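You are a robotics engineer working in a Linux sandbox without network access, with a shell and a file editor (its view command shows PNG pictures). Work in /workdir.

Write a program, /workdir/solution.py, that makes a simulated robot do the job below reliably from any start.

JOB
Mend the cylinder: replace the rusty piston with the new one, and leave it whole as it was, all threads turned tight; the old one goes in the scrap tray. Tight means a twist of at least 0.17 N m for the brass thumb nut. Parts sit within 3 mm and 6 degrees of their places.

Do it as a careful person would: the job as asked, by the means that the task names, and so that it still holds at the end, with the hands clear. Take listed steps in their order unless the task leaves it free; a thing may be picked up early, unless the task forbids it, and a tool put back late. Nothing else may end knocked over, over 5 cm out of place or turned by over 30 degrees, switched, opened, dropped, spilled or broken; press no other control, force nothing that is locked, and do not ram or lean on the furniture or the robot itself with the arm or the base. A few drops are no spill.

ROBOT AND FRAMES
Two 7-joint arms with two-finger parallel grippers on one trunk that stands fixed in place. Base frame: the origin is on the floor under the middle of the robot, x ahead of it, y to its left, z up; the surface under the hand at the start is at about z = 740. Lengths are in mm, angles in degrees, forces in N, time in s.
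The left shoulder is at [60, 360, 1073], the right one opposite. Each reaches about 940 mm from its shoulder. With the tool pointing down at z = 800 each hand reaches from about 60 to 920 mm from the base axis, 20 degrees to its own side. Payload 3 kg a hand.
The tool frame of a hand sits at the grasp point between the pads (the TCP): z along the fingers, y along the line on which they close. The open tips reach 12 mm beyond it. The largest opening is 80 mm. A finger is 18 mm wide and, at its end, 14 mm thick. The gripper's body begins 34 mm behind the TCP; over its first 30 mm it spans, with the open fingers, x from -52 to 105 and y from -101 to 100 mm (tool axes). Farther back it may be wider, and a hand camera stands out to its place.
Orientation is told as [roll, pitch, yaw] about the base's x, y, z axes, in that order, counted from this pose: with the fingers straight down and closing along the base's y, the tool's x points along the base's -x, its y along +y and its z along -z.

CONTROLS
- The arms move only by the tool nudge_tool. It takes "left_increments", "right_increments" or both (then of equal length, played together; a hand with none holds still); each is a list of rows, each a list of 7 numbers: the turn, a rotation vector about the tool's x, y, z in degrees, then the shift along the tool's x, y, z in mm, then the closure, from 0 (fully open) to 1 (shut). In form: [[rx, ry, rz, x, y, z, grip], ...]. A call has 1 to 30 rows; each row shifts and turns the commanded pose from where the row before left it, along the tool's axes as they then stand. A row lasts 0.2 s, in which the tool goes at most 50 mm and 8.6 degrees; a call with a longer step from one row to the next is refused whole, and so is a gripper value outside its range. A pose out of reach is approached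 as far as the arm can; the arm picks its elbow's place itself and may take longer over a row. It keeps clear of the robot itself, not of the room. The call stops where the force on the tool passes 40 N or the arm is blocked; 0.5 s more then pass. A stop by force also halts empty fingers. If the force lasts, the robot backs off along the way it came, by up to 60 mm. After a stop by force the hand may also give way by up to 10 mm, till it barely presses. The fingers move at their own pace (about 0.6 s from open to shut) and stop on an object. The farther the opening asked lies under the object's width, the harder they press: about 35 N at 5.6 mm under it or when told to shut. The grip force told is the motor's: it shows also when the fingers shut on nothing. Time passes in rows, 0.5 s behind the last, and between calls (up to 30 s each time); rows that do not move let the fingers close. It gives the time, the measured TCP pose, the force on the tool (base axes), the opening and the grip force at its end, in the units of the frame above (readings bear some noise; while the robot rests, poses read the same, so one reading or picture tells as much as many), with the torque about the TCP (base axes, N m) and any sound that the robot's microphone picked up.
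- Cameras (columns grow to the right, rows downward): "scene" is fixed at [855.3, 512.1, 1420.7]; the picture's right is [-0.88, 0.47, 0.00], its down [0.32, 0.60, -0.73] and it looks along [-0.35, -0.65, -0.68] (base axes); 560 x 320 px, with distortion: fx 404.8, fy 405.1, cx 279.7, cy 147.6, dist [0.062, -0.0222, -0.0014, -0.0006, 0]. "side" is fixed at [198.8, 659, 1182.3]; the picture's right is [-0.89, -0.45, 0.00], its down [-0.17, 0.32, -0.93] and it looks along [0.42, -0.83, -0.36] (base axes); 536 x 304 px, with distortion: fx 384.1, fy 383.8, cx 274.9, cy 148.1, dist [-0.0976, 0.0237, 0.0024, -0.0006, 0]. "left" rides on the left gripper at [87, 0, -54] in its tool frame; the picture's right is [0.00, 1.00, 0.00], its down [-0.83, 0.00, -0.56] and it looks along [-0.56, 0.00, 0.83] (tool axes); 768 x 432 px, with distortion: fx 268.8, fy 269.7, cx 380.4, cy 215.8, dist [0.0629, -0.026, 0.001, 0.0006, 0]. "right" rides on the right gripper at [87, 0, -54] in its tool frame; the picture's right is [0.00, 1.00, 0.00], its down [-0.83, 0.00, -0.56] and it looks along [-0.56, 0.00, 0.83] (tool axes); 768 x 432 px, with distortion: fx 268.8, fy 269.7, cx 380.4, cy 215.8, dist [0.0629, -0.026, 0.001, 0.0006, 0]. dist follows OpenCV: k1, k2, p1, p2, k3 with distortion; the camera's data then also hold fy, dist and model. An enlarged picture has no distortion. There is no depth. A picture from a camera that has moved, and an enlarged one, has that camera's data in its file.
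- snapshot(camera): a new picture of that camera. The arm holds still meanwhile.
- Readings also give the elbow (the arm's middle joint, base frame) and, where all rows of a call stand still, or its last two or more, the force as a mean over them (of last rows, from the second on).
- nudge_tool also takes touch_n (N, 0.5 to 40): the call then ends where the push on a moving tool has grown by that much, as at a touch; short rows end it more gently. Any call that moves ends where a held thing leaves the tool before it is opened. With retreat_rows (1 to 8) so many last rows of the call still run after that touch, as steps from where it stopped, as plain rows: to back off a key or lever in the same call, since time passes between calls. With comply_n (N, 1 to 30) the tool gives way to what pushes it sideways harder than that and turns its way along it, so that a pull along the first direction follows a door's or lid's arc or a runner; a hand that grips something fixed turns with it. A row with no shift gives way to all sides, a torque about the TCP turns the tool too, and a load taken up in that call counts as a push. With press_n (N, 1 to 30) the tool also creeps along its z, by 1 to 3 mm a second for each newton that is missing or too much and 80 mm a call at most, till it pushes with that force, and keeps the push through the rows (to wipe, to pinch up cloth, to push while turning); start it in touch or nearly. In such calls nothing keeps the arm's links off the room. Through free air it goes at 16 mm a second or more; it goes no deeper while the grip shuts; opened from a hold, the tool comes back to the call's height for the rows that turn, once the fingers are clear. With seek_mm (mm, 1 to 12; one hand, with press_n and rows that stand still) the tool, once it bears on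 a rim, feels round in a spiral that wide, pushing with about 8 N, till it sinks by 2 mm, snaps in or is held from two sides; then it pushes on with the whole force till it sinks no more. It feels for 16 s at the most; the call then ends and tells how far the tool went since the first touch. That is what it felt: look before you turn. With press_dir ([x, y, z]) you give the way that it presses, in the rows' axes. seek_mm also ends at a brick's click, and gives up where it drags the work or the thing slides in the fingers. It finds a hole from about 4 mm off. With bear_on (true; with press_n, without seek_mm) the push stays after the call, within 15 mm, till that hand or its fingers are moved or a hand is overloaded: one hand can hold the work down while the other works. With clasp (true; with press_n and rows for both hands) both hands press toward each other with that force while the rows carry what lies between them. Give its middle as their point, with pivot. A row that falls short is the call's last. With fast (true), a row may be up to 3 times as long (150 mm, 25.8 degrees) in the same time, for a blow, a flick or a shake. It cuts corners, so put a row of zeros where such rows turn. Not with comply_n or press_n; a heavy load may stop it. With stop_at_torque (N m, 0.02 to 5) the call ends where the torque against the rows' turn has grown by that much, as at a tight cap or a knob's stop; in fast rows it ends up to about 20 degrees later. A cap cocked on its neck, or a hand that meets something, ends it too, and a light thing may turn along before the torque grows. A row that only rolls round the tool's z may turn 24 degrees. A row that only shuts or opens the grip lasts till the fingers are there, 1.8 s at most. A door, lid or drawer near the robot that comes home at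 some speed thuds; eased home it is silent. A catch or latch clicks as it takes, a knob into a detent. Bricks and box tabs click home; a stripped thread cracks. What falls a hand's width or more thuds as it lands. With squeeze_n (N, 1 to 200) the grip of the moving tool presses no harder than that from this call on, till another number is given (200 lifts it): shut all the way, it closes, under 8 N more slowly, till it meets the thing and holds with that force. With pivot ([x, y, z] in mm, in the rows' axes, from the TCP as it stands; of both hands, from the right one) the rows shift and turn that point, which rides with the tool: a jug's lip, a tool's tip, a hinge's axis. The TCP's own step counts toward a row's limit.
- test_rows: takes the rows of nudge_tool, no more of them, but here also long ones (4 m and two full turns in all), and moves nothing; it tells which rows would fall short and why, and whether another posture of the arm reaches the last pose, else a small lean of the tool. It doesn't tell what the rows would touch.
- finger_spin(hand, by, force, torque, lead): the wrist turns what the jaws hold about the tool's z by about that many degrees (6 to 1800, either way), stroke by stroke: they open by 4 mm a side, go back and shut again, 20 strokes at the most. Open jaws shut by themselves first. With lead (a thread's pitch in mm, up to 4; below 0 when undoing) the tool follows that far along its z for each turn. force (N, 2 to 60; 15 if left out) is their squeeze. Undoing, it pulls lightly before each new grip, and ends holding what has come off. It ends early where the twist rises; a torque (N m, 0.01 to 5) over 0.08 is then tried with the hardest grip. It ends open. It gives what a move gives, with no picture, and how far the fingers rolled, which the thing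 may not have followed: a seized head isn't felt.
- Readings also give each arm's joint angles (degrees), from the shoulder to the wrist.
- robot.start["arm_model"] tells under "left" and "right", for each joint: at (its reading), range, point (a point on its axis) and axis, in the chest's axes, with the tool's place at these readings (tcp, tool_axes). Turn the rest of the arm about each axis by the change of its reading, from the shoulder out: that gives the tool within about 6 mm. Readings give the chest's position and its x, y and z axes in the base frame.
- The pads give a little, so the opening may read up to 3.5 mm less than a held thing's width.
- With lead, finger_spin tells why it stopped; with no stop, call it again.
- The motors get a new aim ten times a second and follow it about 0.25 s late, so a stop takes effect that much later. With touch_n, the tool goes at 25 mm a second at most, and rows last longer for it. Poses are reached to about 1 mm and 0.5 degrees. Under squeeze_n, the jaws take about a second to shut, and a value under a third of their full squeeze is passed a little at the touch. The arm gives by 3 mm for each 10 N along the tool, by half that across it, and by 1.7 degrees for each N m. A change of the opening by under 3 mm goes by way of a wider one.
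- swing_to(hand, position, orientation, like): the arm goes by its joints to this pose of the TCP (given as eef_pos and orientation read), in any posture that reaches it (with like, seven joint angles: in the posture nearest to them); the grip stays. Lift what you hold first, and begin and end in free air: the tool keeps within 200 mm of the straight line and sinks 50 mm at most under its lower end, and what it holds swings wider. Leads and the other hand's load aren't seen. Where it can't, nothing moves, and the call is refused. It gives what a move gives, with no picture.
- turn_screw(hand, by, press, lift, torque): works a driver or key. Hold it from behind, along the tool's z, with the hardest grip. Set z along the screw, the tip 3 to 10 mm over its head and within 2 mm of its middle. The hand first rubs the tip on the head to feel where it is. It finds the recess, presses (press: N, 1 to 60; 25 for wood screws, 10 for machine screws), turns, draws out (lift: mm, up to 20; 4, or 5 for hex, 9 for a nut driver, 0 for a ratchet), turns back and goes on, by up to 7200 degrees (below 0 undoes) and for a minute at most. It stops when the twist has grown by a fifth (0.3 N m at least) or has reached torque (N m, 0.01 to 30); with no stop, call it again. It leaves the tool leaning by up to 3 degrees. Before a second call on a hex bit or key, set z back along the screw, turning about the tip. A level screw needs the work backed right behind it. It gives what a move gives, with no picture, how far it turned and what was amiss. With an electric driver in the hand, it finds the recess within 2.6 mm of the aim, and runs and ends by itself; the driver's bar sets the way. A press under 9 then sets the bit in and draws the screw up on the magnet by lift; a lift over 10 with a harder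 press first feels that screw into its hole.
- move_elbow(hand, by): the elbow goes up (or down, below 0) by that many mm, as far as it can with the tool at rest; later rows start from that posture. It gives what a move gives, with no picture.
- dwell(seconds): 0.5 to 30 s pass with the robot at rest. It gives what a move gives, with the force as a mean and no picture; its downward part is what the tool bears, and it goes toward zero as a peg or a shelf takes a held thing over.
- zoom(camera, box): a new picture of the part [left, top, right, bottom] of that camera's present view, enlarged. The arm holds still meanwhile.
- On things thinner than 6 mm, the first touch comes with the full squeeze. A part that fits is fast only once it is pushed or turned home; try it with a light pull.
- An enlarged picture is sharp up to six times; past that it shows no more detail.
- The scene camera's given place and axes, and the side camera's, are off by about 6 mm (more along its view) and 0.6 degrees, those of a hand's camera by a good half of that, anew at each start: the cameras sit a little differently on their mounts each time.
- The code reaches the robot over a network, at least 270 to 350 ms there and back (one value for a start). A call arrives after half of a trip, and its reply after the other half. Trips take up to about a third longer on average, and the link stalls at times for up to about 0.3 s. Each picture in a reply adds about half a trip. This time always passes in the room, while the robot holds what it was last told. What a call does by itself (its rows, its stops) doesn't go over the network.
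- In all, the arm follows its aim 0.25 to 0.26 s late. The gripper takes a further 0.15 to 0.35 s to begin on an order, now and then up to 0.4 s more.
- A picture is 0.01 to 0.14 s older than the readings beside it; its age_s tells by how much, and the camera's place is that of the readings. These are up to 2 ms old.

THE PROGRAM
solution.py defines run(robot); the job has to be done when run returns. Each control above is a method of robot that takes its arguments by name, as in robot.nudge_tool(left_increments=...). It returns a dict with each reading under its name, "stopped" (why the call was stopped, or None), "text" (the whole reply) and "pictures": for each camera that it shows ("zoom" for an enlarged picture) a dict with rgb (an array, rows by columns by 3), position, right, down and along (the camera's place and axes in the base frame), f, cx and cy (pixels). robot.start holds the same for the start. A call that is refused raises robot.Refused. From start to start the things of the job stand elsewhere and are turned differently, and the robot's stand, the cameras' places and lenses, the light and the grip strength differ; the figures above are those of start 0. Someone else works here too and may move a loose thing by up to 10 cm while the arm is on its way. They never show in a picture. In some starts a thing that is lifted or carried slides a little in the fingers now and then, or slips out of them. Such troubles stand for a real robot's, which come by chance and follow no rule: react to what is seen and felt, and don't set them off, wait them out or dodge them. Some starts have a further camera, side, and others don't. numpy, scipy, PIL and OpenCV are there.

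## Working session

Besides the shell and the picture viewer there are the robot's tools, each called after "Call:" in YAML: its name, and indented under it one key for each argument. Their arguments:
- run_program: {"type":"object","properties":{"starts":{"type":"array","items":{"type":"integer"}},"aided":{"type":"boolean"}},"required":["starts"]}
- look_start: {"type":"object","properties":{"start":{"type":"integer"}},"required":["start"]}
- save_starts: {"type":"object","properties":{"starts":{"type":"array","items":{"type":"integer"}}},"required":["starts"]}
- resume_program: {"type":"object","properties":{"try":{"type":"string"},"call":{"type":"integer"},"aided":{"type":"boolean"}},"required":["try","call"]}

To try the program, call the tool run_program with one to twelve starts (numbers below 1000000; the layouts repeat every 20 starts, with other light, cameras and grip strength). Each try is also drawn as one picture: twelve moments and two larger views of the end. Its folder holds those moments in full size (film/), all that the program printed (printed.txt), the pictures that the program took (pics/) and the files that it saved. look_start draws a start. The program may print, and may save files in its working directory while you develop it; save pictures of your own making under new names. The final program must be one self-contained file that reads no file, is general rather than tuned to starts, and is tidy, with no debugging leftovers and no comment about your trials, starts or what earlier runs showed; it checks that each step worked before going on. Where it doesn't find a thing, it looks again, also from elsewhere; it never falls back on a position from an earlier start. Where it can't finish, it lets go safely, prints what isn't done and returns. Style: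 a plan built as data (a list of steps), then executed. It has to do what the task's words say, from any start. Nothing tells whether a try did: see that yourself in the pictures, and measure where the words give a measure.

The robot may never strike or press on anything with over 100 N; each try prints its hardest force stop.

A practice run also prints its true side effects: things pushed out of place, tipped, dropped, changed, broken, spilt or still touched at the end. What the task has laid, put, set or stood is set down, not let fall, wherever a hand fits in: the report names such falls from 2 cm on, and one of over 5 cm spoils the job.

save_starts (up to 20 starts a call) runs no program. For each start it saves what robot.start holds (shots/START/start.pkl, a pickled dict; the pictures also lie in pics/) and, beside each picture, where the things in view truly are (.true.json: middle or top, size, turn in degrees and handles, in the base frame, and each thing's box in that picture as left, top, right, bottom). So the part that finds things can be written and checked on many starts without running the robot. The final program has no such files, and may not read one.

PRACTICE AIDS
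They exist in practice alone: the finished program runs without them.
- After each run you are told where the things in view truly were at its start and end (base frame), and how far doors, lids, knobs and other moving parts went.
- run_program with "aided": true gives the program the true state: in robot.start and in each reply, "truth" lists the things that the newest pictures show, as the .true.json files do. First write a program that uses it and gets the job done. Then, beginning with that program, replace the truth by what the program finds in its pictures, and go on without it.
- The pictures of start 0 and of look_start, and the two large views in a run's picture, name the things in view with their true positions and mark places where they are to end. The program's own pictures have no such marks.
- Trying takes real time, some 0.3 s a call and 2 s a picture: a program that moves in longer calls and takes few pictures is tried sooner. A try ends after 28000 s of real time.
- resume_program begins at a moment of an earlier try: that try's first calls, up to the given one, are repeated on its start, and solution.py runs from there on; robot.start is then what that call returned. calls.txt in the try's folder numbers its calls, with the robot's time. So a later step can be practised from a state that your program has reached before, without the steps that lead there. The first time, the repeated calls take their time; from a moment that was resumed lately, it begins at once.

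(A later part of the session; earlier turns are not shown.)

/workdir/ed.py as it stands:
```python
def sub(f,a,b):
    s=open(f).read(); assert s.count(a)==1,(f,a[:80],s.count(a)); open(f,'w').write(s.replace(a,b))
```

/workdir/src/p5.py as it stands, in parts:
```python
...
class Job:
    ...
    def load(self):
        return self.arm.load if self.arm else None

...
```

```bash
cd /workdir && cat build.py dev/harness.py dev/stress.py ed.py; ls runs | tail -30; nproc
```

```text
"""python3 build.py [final] [from=RUN:STEP] [until=N] [extra=dev/x.py] [skip=1,2]"""
import sys,glob,pickle,base64,zlib
a=dict((x.split('=')+[1])[:2] for x in sys.argv[1:])
s=''.join(open(f).read() for f in sorted(glob.glob('src/p*.py')))
if 'final' not in a:
    s+=open('dev/harness.py').read()
    if 'from' in a:
        r,i=a['from'].split(':'); f=glob.glob(f'runs/{r}*/state_{i}.pkl')[0]; raw=open(f,'rb').read()
        s+=f'_OPT["state"]={base64.b64encode(zlib.compress(raw))!r}\n'; print(f,'call',pickle.loads(raw)[1])
    if 'until' in a: s+=f'_OPT["until"]={a["until"]}\n'
    if 'skip' in a: s+=f'_OPT["skip"]=[{a["skip"]}]\n'
    if 'extra' in a: s+=open(a['extra']).read()
compile(s,'solution.py','exec'); open('solution.py','w').write(s); print(len(s.splitlines()),'lines')


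# ================================================================ development harness (not part of the final program)
import pickle as _pk, base64 as _b64, zlib as _zl, traceback as _tb, builtins as _bi, time as _time
np.set_printoptions(precision=2, suppress=True, linewidth=200)
_OPT = {}
_LOG = []


def _log(*a):
    _LOG.append(" ".join(map(str, a)))


def print(*a):
    _log(*a)
    _bi.print(*a)


def _p(pose):
    if pose is None:
        return "None"
    if pose[2, 2] < -0.3:
        return f"{pose[:3, 3]} tyaw {tool_yaw(pose):.1f} lean {lean_of(pose):.1f}"
    return f"{pose[:3, 3]} yaw {yaw_of(pose):.2f} tilt {tilt_of(pose):.1f}"


class _Spy:
    def __init__(self, robot, count):
        self._r, self.count, self.start, self.Refused = robot, count, robot.start, robot.Refused
        self.truth, self.pics, self.last_truth, self.keys = {}, [], [], set()

    def __getattr__(self, name):
        def call(**k):
            self.count += 1
            d = getattr(self._r, name)(**k)
            hand = next((h for h in ("left", "right") if f"{h}_increments" in k), None)
            if hand:
                o = {a: b for a, b in k.items() if "incr" not in a}
                g = lambda key: d.get(f"{hand}_{key}")
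                _log(f"  #{self.count} t{d['time']} {hand[0]} n{len(k[hand + '_increments'])} {o or ''} p{g('eef_pos')} o{g('orientation')} "
                     f"F{g('mean force') or g('ft_force')} Tz{g('wrist_torque')[2]} op{g('opening')} j7 {g('joint angles')[6]}"
                     + (f" STOP {d['stopped'].replace('the force on the tool changed by as much as was asked', 'TOUCH').split('; the commanded')[0][:260]}" if d["stopped"] else ""))
                if "seek_mm" in k or _OPT.get("text") or any(w in d["text"] for w in ("crack", "thud", "click", "sound", "heard")):
                    _log("     TEXT", " | ".join(l for l in d["text"].split("\n") if not l.startswith(("left_", "right_", "chest")))[:600])
                if "crack" in d["text"]:
                    print("CRACK at", self.count)
            else:
                _log(f"  #{self.count} {name} {k}")
                for pic in d.get("pictures", {}).values():
                    self.pics.append((self.count, k.get("camera"), {**pic, "truth": d.get("truth")}))
            if not hand:
                self.last_truth = d.get("truth") or []
            for t in d.get("truth") or []:
                if "centre" in t:
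                    key = (t["name"], tuple(t["centre"]), t["tilt"], t["yaw"])
                    if not hand and key not in self.truth:
                        self.truth[key] = 1
                        _log("     TRUTH", *key)
            return d
        return call


def _dump(job):
    b = job.bench
    return dict(arm=job.arm and job.arm.name,
                arms={a.name: {**{k: v for k, v in a.__dict__.items() if k not in ("robot", "lens", "load")},
                               "lens": a.lens.__dict__} for a in job.arms},
                things={n: {k: v for k, v in t.__dict__.items() if k in ("fitted", "proud", "pose", "sure")} for n, t in b.things.items()},
                bench={k: v for k, v in b.__dict__.items() if k not in ("things", "nuts", "tray", "cover")})


def _load(state, robot):
    job = Job.__new__(Job)
    job.bench, job.arms, job.tried = Bench(), [], []
    job.bench.__dict__.update(state["bench"])
    for n, t in state["things"].items():
        job.bench.things[n].__dict__.update(t)
    for n, d in state["arms"].items():
        a = Arm.__new__(Arm)
        job.arms.append(a)
        a.__dict__.update(d)
        a.lens = Lens.__new__(Lens)
        a.lens.__dict__.update(d["lens"])
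        a.robot, a.load = robot, None
    job.arm = next((a for a in job.arms if a.name == state["arm"]), None)
    return job


def _trace(owner, name, show):
    inner = owner[name] if isinstance(owner, dict) else getattr(owner, name)

    def outer(*a, **k):
        t = _time.process_time()
        r = inner(*a, **k)
        t = _time.process_time() - t
        text = show(r, *a)
        if text is not None:
            _log(f"     {name}:", text, f"({t:.1f}s)" if t > 1 else "")
        return r
    owner.__setitem__(name, outer) if isinstance(owner, dict) else setattr(owner, name, outer)


def _ld(load):
    return f"hold {load.hold.centre} short {load.hold.short} exact {load.exact} grip turn {turn_of(load.grip @ FINGERS_DOWN)}"


_trace(globals(), "fit_cameras", lambda r, seen, c: f"n{len(seen)} " + " ".join(f"{k} {v[:3, 3]} {turn_of(v)}" for k, v in r[0].items()) + f" cyl {_p(r[1])} miss {r[2]:.2f}")
_trace(globals(), "fit_plate", lambda r, v, pl, g, *a: f"{pl[0]} {_p(r)}" + ("" if r is None else f" d {r[:2, 3] - g[:2, 3]} {yaw_of(r) - yaw_of(g):.2f}"))
_trace(globals(), "fit_outline", lambda r, kind, seen, g, sp, *a: None if sp[3] > 30 or sp[5] > 30 else f"{kind.colour} n{len(seen)} {_p(r[0])} miss {r[1]:.2f} d {r[0][:3, 3] - g[:3, 3]}")
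_trace(globals(), "measure", lambda r, kind, seen, *a: f"{kind.colour} n{len(seen)} {_p(r)}" + ("" if r is None else f" axis {r[:3, 2]}"))
_trace(Bench, "candidates", lambda r, b, t, v: f"{t.name} " + " ".join(str(p.round()) for p in r))
_trace(Bench, "settle", lambda r, b, t, p: f"{t.name} fitted {t.fitted} proud {t.proud:.1f} {_p(t.pose)}")
_trace(Bench, "take_in", lambda r, b, v: "; ".join(f"{t.name} {t.pose[:3, 3].round()}{'' if t.sure else '?'}" for t in r))
_trace(Job, "see_grip", lambda r, job: f"{r[:3, 3]} vs grip {job.load.grip[:3, 3]} turn {turn_of(inverse(job.load.grip) @ r)}")
_trace(Planner, "pick", lambda r, pl, place, a: f"{pl.thing.name} -> {place}: " + (f"{r[0].name} {_p(r[2])} {_ld(r[1])}" if r else "None"))
_trace(Job, "carry", lambda r, job, *a: _p(r))
_trace(Job, "turn", lambda r, job, nut, *a: f"{r[0]:.1f} {'STOPPED' * r[1]} proud {nut.proud:.2f} twist {job.arm.twist:.2f}")
_trace(Job, "leave_nut", lambda r, job, nut: f"{nut.name} seen {r:.2f} reckoned {nut.proud:.2f}")


def run(robot):
    first, count = 0, 0
    if "state" in _OPT:
        first, count, state = _pk.loads(_zl.decompress(_b64.b64decode(_OPT["state"])))
    spy = _OPT["spy"] = _Spy(robot, count)
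    job = _load(state, spy) if "state" in _OPT else Job(spy)
    try:
        if "before" in _OPT:
            _OPT["before"](job)
        for index, step in list(enumerate(PLAN))[first:_OPT.get("until")]:
            if index in _OPT.get("skip", ()):
                continue
            _log(f"STEP {index} at call {spy.count}: {step.words}")
            _pk.dump((index, spy.count, _dump(job)), open(f"state_{index}.pkl", "wb"))
            if not carry_out(job, step, robot.Refused):
                job.give_up()
                print("Not done from", step.words)
                return
        _pk.dump((index + 1, spy.count, _dump(job)), open(f"state_{index + 1}.pkl", "wb"))
        if "after" in _OPT:
            _OPT["after"](job)
        print("FINISHED at call", spy.count)
    except Exception:
        print(_tb.format_exc())
    finally:
        _pk.dump(spy.pics, open("pics.pkl", "wb"))
        open("log.txt", "w").write("\n".join(_LOG) + "\n")


# lets go of loads at random moments of a carry, to practise the recovery
_rng = np.random.default_rng(_OPT.get("seed", 0))
_NAMES = {"first nut": "brass thumb nut", "second nut": "brass thumb nut", "cover": "cylinder cover",
          "rusty piston": "rusty piston", "new piston": "new piston"}
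_drops = {}
_plain_move = Arm.move


def _truth_of(job, thing, near):
    ts = [t for t in _OPT["spy"].last_truth if t["name"] == _NAMES[thing.name] and "centre" in t]
    others = [apply(p, o.kind.middle) for o, p in job.bench.others(thing) if o.kind is thing.kind]
    ts = [t for t in ts if all(np.linalg.norm(t["centre"] - p) > 8 for p in others)]
    return min(ts, key=lambda t: np.linalg.norm(t["centre"] - near)) if ts else None


def _move(arm, *targets, step=35.0):
    load = arm.load
    if load and len(targets) > 1 and lean_of(targets[-1]) < 40 and _OPT.get("armed") and _drops.get((_OPT["job"].step, load.thing.name), 0) < _OPT.get("most", 1) and _rng.random() < _OPT.get("p", 0.7):
        _drops[_OPT["job"].step, load.thing.name] = _drops.get((_OPT["job"].step, load.thing.name), 0) + 1
        rows = arm.rows_through(targets, step)
        cyl = _OPT["job"].bench.cylinder[:2, 3]
        pose, w = arm.pose, []
        for r in rows:
            pose = pose @ frame(r[3:6], r[:3])
            w.append(1.0 + _OPT.get("near", 1.5) * (np.linalg.norm(pose[:2, 3] - cyl) < 100) * (np.linalg.norm(r[3:5]) > 3))
        k = _rng.choice(len(rows), p=np.array(w) / sum(w))
        k = max(0, k - 1)
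        rows = rows[max(0, k + 4 - 30):k + 4] if not arm.play(rows[:max(0, k + 4 - 30)]) else []
        k = min(k, 26)
        for r in rows[k:]:
            r[6] = 1 - (load.hold.width + 7) / 80
        arm.load = None
        arm.play(rows)
        arm.set_jaws(0)
        arm.load = load
        load.thing.pose = arm.pose @ load.grip
        print(f"DROP {load.thing.name} at {apply(inverse(_OPT['job'].bench.cylinder), load.thing.pose[:3, 3]).round()}")
        arm.lose_load()
    _plain_move(arm, *targets, step=step)


Arm.move = _move
_plain_find, _plain_carry, _plain_out = Job.find, Job.carry, carry_out


def _carry(job, *a):
    _OPT["armed"] = True
    try:
        return _plain_carry(job, *a)
    finally:
        _OPT["armed"] = False


def _find(job, thing):
    near = thing.pose[:3, 3].copy() if thing.pose is not None else np.array([600., 0, 760])
    try:
        _plain_find(job, thing)
    except Setback:
        job.overview()
        t = _truth_of(job, thing, near)
        print("NOT FOUND", thing.name, t and (t["centre"], t["tilt"], t["yaw"]))
        if t and t["centre"][2] > 700 and ("seen", thing.name) not in _drops:
            _drops["seen", thing.name] = 1
            job.examine(thing, np.array(t["centre"]))
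        raise
    t = _truth_of(job, thing, thing.pose[:3, 3])
    middle = apply(thing.pose, (0, 0, {NUT: 7.5, COVER: 13}.get(thing.kind, 47)))
    if t and (job.step, thing.name) in _drops or t and abs(t["tilt"] - tilt_of(thing.pose)) > 4:
        print(f"FOUND #{_OPT['spy'].count} {thing.name} at {apply(inverse(job.bench.cylinder), t['centre']).round()} tilt {t['tilt']} seen {tilt_of(thing.pose):.0f} off {(middle - t['centre']).round(1)}")


def carry_out(job, step, refused):
    _OPT["job"], job.step = job, step.words
    return _plain_out(job, step, refused)


Job.find, Job.carry = _find, _carry
ATTEMPTS = 4
PLAN[9:] = [Step("fit nut 1", Job.fit, ("first nut",)), Step("fit nut 2", Job.fit, ("second nut",))] + [
    Step(f"{w} {n} again {i}", f, (n,)) for i in range(2) for w, f in (("take off", Job.set_aside), ("fit", Job.fit)) for n in ("first nut", "second nut")]


def _before(job):
    global _rng
    _rng = np.random.default_rng(int(abs(job.arms[0].pose[:3, 3]).sum() * 1000) + _OPT.get("seed", 0))


_OPT["before"] = _before
def sub(f,a,b):
    s=open(f).read(); assert s.count(a)==1,(f,a[:80],s.count(a)); open(f,'w').write(s.replace(a,b))
011_start25
011_start26
011_start27
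011_start28
011_start29
011_start30
011_start31
011_start32
011_start33
011_start34
011_start36
012_start25
012_start26
012_start27
012_start32
012_start35
012_start39
013_start27
014_start40
014_start41
014_start42
014_start43
014_start44
014_start45
014_start46
014_start47
014_start48
014_start49
014_start52
014_start55
2
```

```bash
cd /workdir && python3 - <<'E'
from ed import sub
sub('dev/harness.py', """op{g('opening')} j7 {g('joint angles')[6]}\"""", """op{g('opening')} J{[round(v) for v in g('joint angles')]} E{[round(v) for v in g('elbow')]}\"""")
E
python3 build.py; python3 - <<'E'
import pickle
d=pickle.load(open('/workdir/shots/0/start.pkl','rb')) if __import__('os').path.exists('/workdir/shots/0/start.pkl') else None
import pprint; pprint.pprint(d['arm_model'],width=200)
E
```

```text
1762 lines
{'left': {'at': [15.13, -13.22, 7.21, 140.04, 2.05, 53.11, 20.91],
          'axis': [[0.0, 0.0, -1.0], [0.2611, 0.9653, 0.0], [0.2207, -0.0597, -0.9735], [0.377, 0.9258, 0.0287], [-0.7469, 0.2855, 0.6005], [0.3572, 0.934, 0.0001], [0.0002, -0.0002, 1.0]],
          'point': [[60.0, 360.0, 0.0], [60.0, 360.0, 0.0], [-9.8, 378.9, 307.6], [64.5, 348.1, 326.3], [396.5, 218.0, 161.7], [396.5, 218.0, 161.7], [478.6, 186.6, 54.7]],
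          'range': [[-164.0, 164.0], [-99.0, 99.0], [-164.0, 164.0], [6.0, 174.0], [-164.0, 164.0], [-33.0, 179.0], [-209.0, 119.0]],
          'slides': [False, False, False, False, False, False, False],
          'tcp': [478.6, 186.6, -45.3],
          'tool_axes': [[-1.0, 0.0002, 0.0002], [0.0002, 1.0, 0.0002], [-0.0002, 0.0002, -1.0]]},
 'right': {'at': [7.74, -11.94, 6.72, 140.11, 1.76, 51.76, 13.2],
           'axis': [[0.0, 0.0, 1.0], [-0.1347, 0.9909, 0.0], [-0.2051, -0.0279, 0.9784], [-0.2473, 0.9686, -0.0242], [0.7646, 0.1798, -0.6189], [-0.2289, 0.9735, 0.0], [0.0001, 0.0, -1.0]],
           'point': [[60.0, -360.0, 0.0], [60.0, -360.0, 0.0], [-4.8, -368.8, 309.2], [73.3, -348.4, 326.1], [416.0, -265.3, 153.2], [416.0, -265.3, 153.2], [501.7, -245.1, 46.2]],
           'range': [[-164.0, 164.0], [-99.0, 99.0], [-164.0, 164.0], [6.0, 174.0], [-164.0, 164.0], [-33.0, 179.0], [-209.0, 119.0]],
           'slides': [False, False, False, False, False, False, False],
           'tcp': [501.7, -245.1, -53.8],
           'tool_axes': [[-1.0, -0.0005, -0.0001], [-0.0005, 1.0, 0.0], [0.0001, 0.0, -1.0]]}}
```

Call:
run_program:
  starts: [60,61,62,63,64,65,66,67,68,69,70,71]

```text
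start 60: the program ran to its end; ended at 743 s after 303 calls; force stops 0; side effects: none; picture: runs/015_start60/film.png
truly, at the start (base frame, mm): demonstration cylinder middle [517.0, 32.0, 805.0], turned -100.0 degrees; new piston middle [601.0, 180.0, 799.0], turned 34.0 degrees; cylinder cover middle [517.0, 32.0, 841.0], turned -100.0 degrees; brass thumb nut middle [525.0, 75.0, 855.0], turned -100.0 degrees; brass thumb nut middle [510.0, -11.0, 855.0], turned -100.0 degrees; rusty piston middle [517.0, 32.0, 833.0], turned -100.0 degrees; scrap tray top [628.0, -216.0, 756.0], turned 93.0 degrees; scrap tray middle [628.0, -216.0, 767.0], turned -87.0 degrees; cylinder leaflet middle [861.0, 11.0, 873.0], turned -91.0 degrees; cylinder service board middle [555.0, 31.0, 746.0], turned -87.0 degrees
truly, at the end (base frame, mm): demonstration cylinder middle [517.0, 32.0, 805.0], turned -100.0 degrees; new piston middle [517.0, 31.0, 833.0], turned 24.0 degrees; cylinder cover middle [517.0, 31.0, 841.0], turned -100.0 degrees; brass thumb nut middle [525.0, 75.0, 855.0], turned 13.0 degrees; brass thumb nut middle [510.0, -11.0, 855.0], turned 87.0 degrees; rusty piston middle [625.0, -219.0, 803.0], turned -121.0 degrees; scrap tray top [628.0, -216.0, 756.0], turned 93.0 degrees; yellow light sensor middle [494.0, 719.0, 749.0], turned -15.0 degrees
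FINISHED at call 303

start 61: the program ran to its end; ended at 766 s after 337 calls; force stops 0; side effects: none; picture: runs/015_start61/film.png
truly, at the start (base frame, mm): demonstration cylinder middle [665.0, 9.0, 805.0], turned -65.0 degrees; new piston middle [844.0, 146.0, 799.0], turned -16.0 degrees; cylinder cover middle [665.0, 9.0, 841.0], turned -65.0 degrees; brass thumb nut middle [646.0, 49.0, 855.0], turned -65.0 degrees; brass thumb nut middle [683.0, -30.0, 855.0], turned -65.0 degrees; rusty piston middle [665.0, 9.0, 833.0], turned -65.0 degrees; scrap tray top [757.0, -243.0, 756.0], turned 89.0 degrees; scrap tray middle [757.0, -243.0, 767.0], turned -91.0 degrees; cylinder service board middle [701.0, 8.0, 746.0], turned -91.0 degrees
truly, at the end (base frame, mm): demonstration cylinder middle [665.0, 9.0, 805.0], turned -65.0 degrees; new piston middle [665.0, 10.0, 833.0], turned -36.0 degrees; cylinder cover middle [666.0, 9.0, 841.0], turned -65.0 degrees; brass thumb nut middle [646.0, 49.0, 855.0], turned 27.0 degrees; brass thumb nut middle [684.0, -30.0, 855.0], turned 41.0 degrees; rusty piston middle [759.0, -241.0, 803.0], turned -79.0 degrees; scrap tray top [757.0, -243.0, 756.0], turned 89.0 degrees
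FINISHED at call 337

start 62: the program ran to its end; ended at 754 s after 320 calls; force stops 0; side effects: none; picture: runs/015_start62/film.png
truly, at the start (base frame, mm): demonstration cylinder middle [650.0, 0.0, 805.0], turned -123.0 degrees; new piston middle [678.0, 280.0, 799.0], turned -33.0 degrees; cylinder cover middle [650.0, 0.0, 841.0], turned -123.0 degrees; brass thumb nut middle [674.0, 37.0, 855.0], turned -123.0 degrees; brass thumb nut middle [626.0, -37.0, 855.0], turned -123.0 degrees; rusty piston middle [650.0, 0.0, 833.0], turned -123.0 degrees; scrap tray top [713.0, -235.0, 756.0], turned 91.0 degrees; cylinder service board middle [649.0, 14.0, 746.0], turned -89.0 degrees; scrap tray middle [713.0, -235.0, 767.0], turned -89.0 degrees
truly, at the end (base frame, mm): demonstration cylinder middle [650.0, 0.0, 805.0], turned -123.0 degrees; new piston middle [651.0, 0.0, 833.0], turned -67.0 degrees; cylinder cover middle [651.0, 0.0, 841.0], turned -123.0 degrees; brass thumb nut middle [674.0, 37.0, 855.0], turned -7.0 degrees; brass thumb nut middle [626.0, -37.0, 855.0], turned -16.0 degrees; rusty piston middle [715.0, -239.0, 803.0], turned -134.0 degrees; scrap tray top [713.0, -235.0, 756.0], turned 91.0 degrees
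FINISHED at call 320

start 63: the program ran to its end; ended at 787 s after 327 calls; force stops 0; side effects: none; picture: runs/015_start63/film.png
truly, at the start (base frame, mm): demonstration cylinder middle [488.0, 65.0, 805.0], turned -89.0 degrees; new piston middle [607.0, 26.0, 799.0], turned 174.0 degrees; cylinder cover middle [488.0, 65.0, 841.0], turned -89.0 degrees; brass thumb nut middle [487.0, 109.0, 855.0], turned -89.0 degrees; brass thumb nut middle [488.0, 21.0, 855.0], turned -89.0 degrees; rusty piston middle [488.0, 65.0, 833.0], turned -89.0 degrees; scrap tray top [565.0, -271.0, 756.0], turned 91.0 degrees; cylinder leaflet middle [817.0, 206.0, 873.0], turned -90.0 degrees; scrap tray middle [565.0, -271.0, 767.0], turned -89.0 degrees; cylinder service board middle [499.0, -22.0, 746.0], turned -89.0 degrees
truly, at the end (base frame, mm): demonstration cylinder middle [487.0, 65.0, 805.0], turned -89.0 degrees; new piston middle [488.0, 65.0, 833.0], turned 174.0 degrees; cylinder cover middle [488.0, 65.0, 841.0], turned -90.0 degrees; brass thumb nut middle [487.0, 109.0, 855.0], turned 21.0 degrees; brass thumb nut middle [488.0, 21.0, 855.0], turned -33.0 degrees; rusty piston middle [560.0, -273.0, 803.0], turned -119.0 degrees; scrap tray top [565.0, -271.0, 756.0], turned 91.0 degrees
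FINISHED at call 327

start 64: the program ran to its end; ended at 787 s after 342 calls; force stops 1, the hardest at 40 N; side effects: none; picture: runs/015_start64/film.png
truly, at the start (base frame, mm): demonstration cylinder middle [495.0, -128.0, 805.0], turned -100.0 degrees; new piston middle [625.0, -88.0, 799.0], turned -173.0 degrees; cylinder cover middle [495.0, -128.0, 841.0], turned -100.0 degrees; brass thumb nut middle [503.0, -85.0, 855.0], turned -100.0 degrees; brass thumb nut middle [487.0, -171.0, 855.0], turned -100.0 degrees; rusty piston middle [495.0, -128.0, 833.0], turned -100.0 degrees; scrap tray top [547.0, -334.0, 756.0], turned 90.0 degrees; cylinder leaflet middle [824.0, -83.0, 873.0], turned -75.0 degrees; scrap tray middle [547.0, -334.0, 767.0], turned -90.0 degrees; cylinder service board middle [486.0, -84.0, 746.0], turned -90.0 degrees
truly, at the end (base frame, mm): demonstration cylinder middle [495.0, -128.0, 805.0], turned -100.0 degrees; new piston middle [495.0, -128.0, 833.0], turned -168.0 degrees; cylinder cover middle [495.0, -128.0, 841.0], turned -101.0 degrees; brass thumb nut middle [503.0, -85.0, 855.0], turned 177.0 degrees; brass thumb nut middle [487.0, -171.0, 855.0], turned 109.0 degrees; rusty piston middle [543.0, -337.0, 803.0], turned -135.0 degrees; scrap tray top [547.0, -334.0, 756.0], turned 90.0 degrees; yellow light sensor middle [444.0, 668.0, 749.0], turned -15.0 degrees; scrap tray middle [547.0, -334.0, 767.0], turned -90.0 degrees
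Setback while trying to screw on the second nut: something is in the way of the right hand.
FINISHED at call 342

start 65: the program ran to its end; ended at 786 s after 357 calls; force stops 0; side effects: none; picture: runs/015_start65/film.png
truly, at the start (base frame, mm): demonstration cylinder middle [545.0, 12.0, 805.0], turned -59.0 degrees; new piston middle [702.0, -30.0, 799.0], turned 45.0 degrees; cylinder cover middle [545.0, 12.0, 841.0], turned -59.0 degrees; brass thumb nut middle [522.0, 50.0, 855.0], turned -59.0 degrees; brass thumb nut middle [567.0, -26.0, 855.0], turned -59.0 degrees; rusty piston middle [545.0, 12.0, 833.0], turned -59.0 degrees; scrap tray top [622.0, -273.0, 756.0], turned 91.0 degrees; cylinder service board middle [556.0, -24.0, 746.0], turned -89.0 degrees; scrap tray middle [622.0, -273.0, 767.0], turned -89.0 degrees
truly, at the end (base frame, mm): demonstration cylinder middle [544.0, 13.0, 805.0], turned -59.0 degrees; new piston middle [544.0, 13.0, 833.0], turned 42.0 degrees; cylinder cover middle [544.0, 12.0, 841.0], turned -59.0 degrees; brass thumb nut middle [522.0, 50.0, 855.0], turned -24.0 degrees; brass thumb nut middle [567.0, -25.0, 855.0], turned -55.0 degrees; rusty piston middle [617.0, -270.0, 803.0], turned -73.0 degrees; scrap tray top [622.0, -272.0, 756.0], turned 91.0 degrees; yellow light sensor middle [494.0, 669.0, 749.0], turned -15.0 degrees
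FINISHED at call 357

start 66: the program ran to its end; ended at 754 s after 321 calls; force stops 0; side effects: none; picture: runs/015_start66/film.png
truly, at the start (base frame, mm): demonstration cylinder middle [541.0, 241.0, 805.0], turned -99.0 degrees; new piston middle [598.0, 386.0, 799.0], turned -10.0 degrees; cylinder cover middle [541.0, 241.0, 841.0], turned -99.0 degrees; brass thumb nut middle [548.0, 284.0, 855.0], turned -99.0 degrees; brass thumb nut middle [534.0, 197.0, 855.0], turned -99.0 degrees; rusty piston middle [541.0, 241.0, 833.0], turned -99.0 degrees; scrap tray top [565.0, -82.0, 756.0], turned 92.0 degrees; scrap tray middle [565.0, -82.0, 767.0], turned -88.0 degrees; cylinder leaflet middle [813.0, 34.0, 873.0], turned -91.0 degrees; cylinder service board middle [495.0, 165.0, 746.0], turned -88.0 degrees
truly, at the end (base frame, mm): demonstration cylinder middle [541.0, 241.0, 805.0], turned -99.0 degrees; new piston middle [540.0, 240.0, 833.0], turned -49.0 degrees; cylinder cover middle [540.0, 241.0, 841.0], turned -99.0 degrees; brass thumb nut middle [548.0, 284.0, 855.0], turned 29.0 degrees; brass thumb nut middle [533.0, 197.0, 855.0], turned 8.0 degrees; rusty piston middle [562.0, -83.0, 803.0], turned -133.0 degrees; scrap tray top [565.0, -82.0, 756.0], turned 92.0 degrees
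FINISHED at call 321

start 67: the program ran to its end; ended at 772 s after 332 calls; force stops 0; side effects: none; picture: runs/015_start67/film.png
truly, at the start (base frame, mm): demonstration cylinder middle [549.0, 111.0, 805.0], turned -137.0 degrees; new piston middle [742.0, 182.0, 799.0], turned -107.0 degrees; cylinder cover middle [549.0, 111.0, 841.0], turned -137.0 degrees; brass thumb nut middle [582.0, 141.0, 855.0], turned -137.0 degrees; brass thumb nut middle [517.0, 82.0, 855.0], turned -137.0 degrees; rusty piston middle [549.0, 111.0, 833.0], turned -137.0 degrees; scrap tray top [649.0, -158.0, 756.0], turned 91.0 degrees; scrap tray middle [649.0, -158.0, 767.0], turned -89.0 degrees; cylinder service board middle [586.0, 92.0, 746.0], turned -89.0 degrees; cylinder leaflet middle [934.0, 98.0, 873.0], turned -94.0 degrees
truly, at the end (base frame, mm): demonstration cylinder middle [549.0, 112.0, 805.0], turned -137.0 degrees; new piston middle [549.0, 112.0, 833.0], turned -95.0 degrees; cylinder cover middle [549.0, 112.0, 841.0], turned -137.0 degrees; brass thumb nut middle [581.0, 142.0, 855.0], turned -32.0 degrees; brass thumb nut middle [517.0, 82.0, 855.0], turned -34.0 degrees; rusty piston middle [651.0, -155.0, 803.0], turned -166.0 degrees; scrap tray top [649.0, -157.0, 756.0], turned 91.0 degrees
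FINISHED at call 332

start 68: the program ran to its end; ended at 930 s after 396 calls; force stops 0; side effects: none; picture: runs/015_start68/film.png
truly, at the start (base frame, mm): demonstration cylinder middle [701.0, 59.0, 805.0], turned -89.0 degrees; new piston middle [636.0, 357.0, 799.0], turned -27.0 degrees; cylinder cover middle [701.0, 59.0, 841.0], turned -89.0 degrees; brass thumb nut middle [700.0, 103.0, 855.0], turned -89.0 degrees; brass thumb nut middle [701.0, 15.0, 855.0], turned -89.0 degrees; rusty piston middle [701.0, 59.0, 833.0], turned -89.0 degrees; scrap tray top [723.0, -118.0, 756.0], turned 92.0 degrees; scrap tray middle [723.0, -118.0, 767.0], turned -88.0 degrees; cylinder service board middle [655.0, 130.0, 746.0], turned -88.0 degrees
truly, at the end (base frame, mm): demonstration cylinder middle [701.0, 59.0, 805.0], turned -89.0 degrees; new piston middle [701.0, 59.0, 833.0], turned -74.0 degrees; cylinder cover middle [702.0, 58.0, 841.0], turned -89.0 degrees; brass thumb nut middle [701.0, 103.0, 855.0], turned 30.0 degrees; brass thumb nut middle [702.0, 15.0, 855.0], turned 30.0 degrees; rusty piston middle [721.0, -116.0, 803.0], turned -160.0 degrees; scrap tray top [724.0, -118.0, 756.0], turned 92.0 degrees
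Setback while trying to put the rusty piston in the tray: the rusty piston did not touch down where it should.
Setback while trying to put the rusty piston in the tray: the rusty piston did not touch down where it should.
Setback while trying to put the rusty piston in the tray: the rusty piston did not touch down where it should.
Setback while trying to put the rusty piston in the tray: the rusty piston did not touch down where it should.
Setback while trying to put the rusty piston in the tray: the rusty piston did not touch down where it should.
Setback while trying to put the rusty piston in the tray: the rusty piston did not touch down where it should.
Setback while trying to put the rusty piston in the tray: the rusty piston slipped out of the fingers.
Setback while trying to fit the new piston: the new piston slipped out of the fingers.
FINISHED at call 396

start 69: the program ran to its end; ended at 759 s after 330 calls; force stops 0; side effects: none; picture: runs/015_start69/film.png
truly, at the start (base frame, mm): demonstration cylinder middle [461.0, -138.0, 805.0], turned -85.0 degrees; new piston middle [602.0, 4.0, 799.0], turned -50.0 degrees; cylinder cover middle [461.0, -138.0, 841.0], turned -85.0 degrees; brass thumb nut middle [457.0, -94.0, 855.0], turned -85.0 degrees; brass thumb nut middle [465.0, -182.0, 855.0], turned -85.0 degrees; rusty piston middle [461.0, -138.0, 833.0], turned -85.0 degrees; scrap tray top [558.0, -344.0, 756.0], turned 92.0 degrees; cylinder service board middle [490.0, -96.0, 746.0], turned -88.0 degrees; scrap tray middle [558.0, -344.0, 767.0], turned -88.0 degrees; cylinder leaflet middle [843.0, -48.0, 873.0], turned -86.0 degrees
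truly, at the end (base frame, mm): demonstration cylinder middle [462.0, -138.0, 805.0], turned -85.0 degrees; new piston middle [462.0, -138.0, 833.0], turned -29.0 degrees; cylinder cover middle [463.0, -138.0, 841.0], turned -85.0 degrees; brass thumb nut middle [458.0, -94.0, 855.0], turned 29.0 degrees; brass thumb nut middle [466.0, -182.0, 855.0], turned 40.0 degrees; rusty piston middle [556.0, -341.0, 803.0], turned -133.0 degrees; scrap tray top [558.0, -344.0, 756.0], turned 92.0 degrees; yellow light sensor middle [444.0, 668.0, 749.0], turned -15.0 degrees; scrap tray middle [558.0, -344.0, 767.0], turned -88.0 degrees
FINISHED at call 330

start 70: the program ran to its end; ended at 790 s after 321 calls; force stops 0; side effects: none; picture: runs/015_start70/film.png
truly, at the start (base frame, mm): demonstration cylinder middle [528.0, -7.0, 805.0], turned -123.0 degrees; new piston middle [524.0, 248.0, 799.0], turned -93.0 degrees; cylinder cover middle [528.0, -7.0, 841.0], turned -123.0 degrees; brass thumb nut middle [552.0, 29.0, 855.0], turned -123.0 degrees; brass thumb nut middle [504.0, -44.0, 855.0], turned -123.0 degrees; rusty piston middle [528.0, -7.0, 833.0], turned -123.0 degrees; scrap tray top [569.0, -296.0, 756.0], turned 92.0 degrees; scrap tray middle [569.0, -296.0, 767.0], turned -88.0 degrees; cylinder service board middle [500.0, -48.0, 746.0], turned -88.0 degrees; cylinder leaflet middle [845.0, -81.0, 873.0], turned -83.0 degrees
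truly, at the end (base frame, mm): demonstration cylinder middle [528.0, -7.0, 805.0], turned -123.0 degrees; new piston middle [528.0, -7.0, 833.0], turned -111.0 degrees; cylinder cover middle [528.0, -7.0, 841.0], turned -124.0 degrees; brass thumb nut middle [552.0, 29.0, 855.0], turned 85.0 degrees; brass thumb nut middle [504.0, -44.0, 855.0], turned 114.0 degrees; rusty piston middle [560.0, -293.0, 803.0], turned -158.0 degrees; scrap tray top [569.0, -296.0, 756.0], turned 92.0 degrees; yellow light sensor middle [444.0, 618.0, 749.0], turned -15.0 degrees; purple mini valve middle [578.0, 620.0, 749.0], turned 10.0 degrees; scrap tray middle [569.0, -296.0, 767.0], turned -88.0 degrees
FINISHED at call 321

start 71: the program ran to its end; ended at 924 s after 390 calls; force stops 0; side effects: none; picture: runs/015_start71/film.png
truly, at the start (base frame, mm): demonstration cylinder middle [669.0, 157.0, 805.0], turned -139.0 degrees; new piston middle [677.0, 300.0, 799.0], turned -17.0 degrees; cylinder cover middle [669.0, 157.0, 841.0], turned -139.0 degrees; brass thumb nut middle [702.0, 186.0, 855.0], turned -139.0 degrees; brass thumb nut middle [635.0, 128.0, 855.0], turned -139.0 degrees; rusty piston middle [669.0, 157.0, 833.0], turned -139.0 degrees; scrap tray top [711.0, -70.0, 756.0], turned 89.0 degrees; scrap tray middle [711.0, -70.0, 767.0], turned -91.0 degrees; cylinder service board middle [654.0, 181.0, 746.0], turned -91.0 degrees; cylinder leaflet middle [961.0, 7.0, 873.0], turned -81.0 degrees
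truly, at the end (base frame, mm): demonstration cylinder middle [669.0, 157.0, 805.0], turned -139.0 degrees; new piston middle [668.0, 157.0, 833.0], turned 8.0 degrees; cylinder cover middle [668.0, 157.0, 841.0], turned -139.0 degrees; brass thumb nut middle [702.0, 186.0, 855.0], turned 9.0 degrees; brass thumb nut middle [635.0, 128.0, 855.0], turned 173.0 degrees; rusty piston middle [710.0, -68.0, 803.0], turned -165.0 degrees; scrap tray top [711.0, -70.0, 756.0], turned 89.0 degrees
Setback while trying to take off the first nut: the first nut slipped out of the fingers.
Setback while trying to take off the second nut: the second nut slipped out of the fingers.
Setback while trying to take off the cover: the cover slipped out of the fingers.
Setback while trying to screw on the first nut: the first nut slipped out of the fingers.
FINISHED at call 390
```

```bash
cd /workdir && cp -r src src_015; grep -n -B12 -A6 -E "40 N|Setback" runs/015_start64/log.txt | cut -c1-260 | head -80
```

```text
365-  #238 zoom {'camera': 'right', 'box': [323, 168, 427, 275]}
366-     fit_outline: brass n1 [ 487.41 -171.33  848.03] yaw 79.79 tilt 0.0 miss 0.19 d [-0.14 -0.02 -0.1 ] 
367-     leave_nut: first nut seen 0.03 reckoned 0.14 
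368-STEP 10 at call 238: screw on the second nut
369-  #239 t584.4 r n9  p[385.4, -188.8, 1011.2] o[0.0, -0.2, 28.1] F[-0.5, 0.2, -0.4] Tz0.02 op33.4 J[17, -28, 11, 156, 7, 52, -6] E[-19, -369, 1391]
370-  #240 snapshot {'camera': 'right'}
371-     fit_plate: 80.0 [ 495.06 -128.22  752.  ] yaw 79.79 tilt 0.0 d [-0.28 -0.21] -0.00 
372-     take_in: second nut [481.  49. 752.]; scrap tray [ 545. -336.  752.]; rusty piston [ 543. -337.  756.] 
373-     pick: second nut -> cylinder: right [480.59  49.39 767.  ] tyaw 59.8 lean 0.0 hold (0, 0, 9.25) short 5.75 exact True grip turn [0. 0. 0.] 
374-  #241 t588.6 r n12  p[480.2, 52.2, 825.4] o[0.2, 0.1, 59.5] F[0.7, 0.1, -0.5] Tz0.02 op33.4 J[28, 30, 16, 118, -14, 34, -5] E[250, -235, 1307]
375-  #242 zoom {'camera': 'right', 'box': [310, 157, 432, 281]}
376-     fit_outline: brass n1 [480.14  49.53 752.  ] yaw -45.20 tilt 0.0 miss 0.08 d [-0.44  0.14  0.  ] 
377:  #243 t592.6 r n12 {'touch_n': 6.0} p[480.3, 45.9, 764.3] o[0.2, 0.2, 60.0] F[-0.7, 1.0, 1.6] Tz-0.01 op33.4 J[29, 37, 14, 117, -18, 28, -4] E[276, -218, 1274] STOP stopped in row 12 (right hand): the force on the tool passed its limit at 40 N (the readin
378:Setback while trying to screw on the second nut: something is in the way of the right hand.
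379-  #244 t595.0 r n8  p[481.5, 46.6, 910.4] o[0.2, 0.1, 60.0] F[0.0, -0.8, -0.3] Tz0.03 op33.4 J[24, 20, 20, 119, -10, 43, -10] E[211, -261, 1344]
380-  #245 t597.6 r n8  p[385.4, -188.8, 1008.9] o[0.1, 0.3, 28.1] F[1.0, 0.0, 0.1] Tz-0.02 op33.4 J[16, -28, 12, 156, 7, 52, -6] E[-16, -362, 1393]
381-  #246 snapshot {'camera': 'right'}
382-     fit_plate: 80.0 [ 494.85 -128.16  752.  ] yaw 79.75 tilt 0.0 d [-0.49 -0.15] -0.04 
383-     take_in: second nut [480.  50. 752.]; scrap tray [ 545. -336.  752.]; rusty piston [ 543. -337.  756.] 
384-     pick: second nut -> cylinder: right [480.14  49.53 767.  ] tyaw -45.2 lean 0.0 hold (0, 0, 9.25) short 5.75 exact True grip turn [0. 0. 0.] 
```

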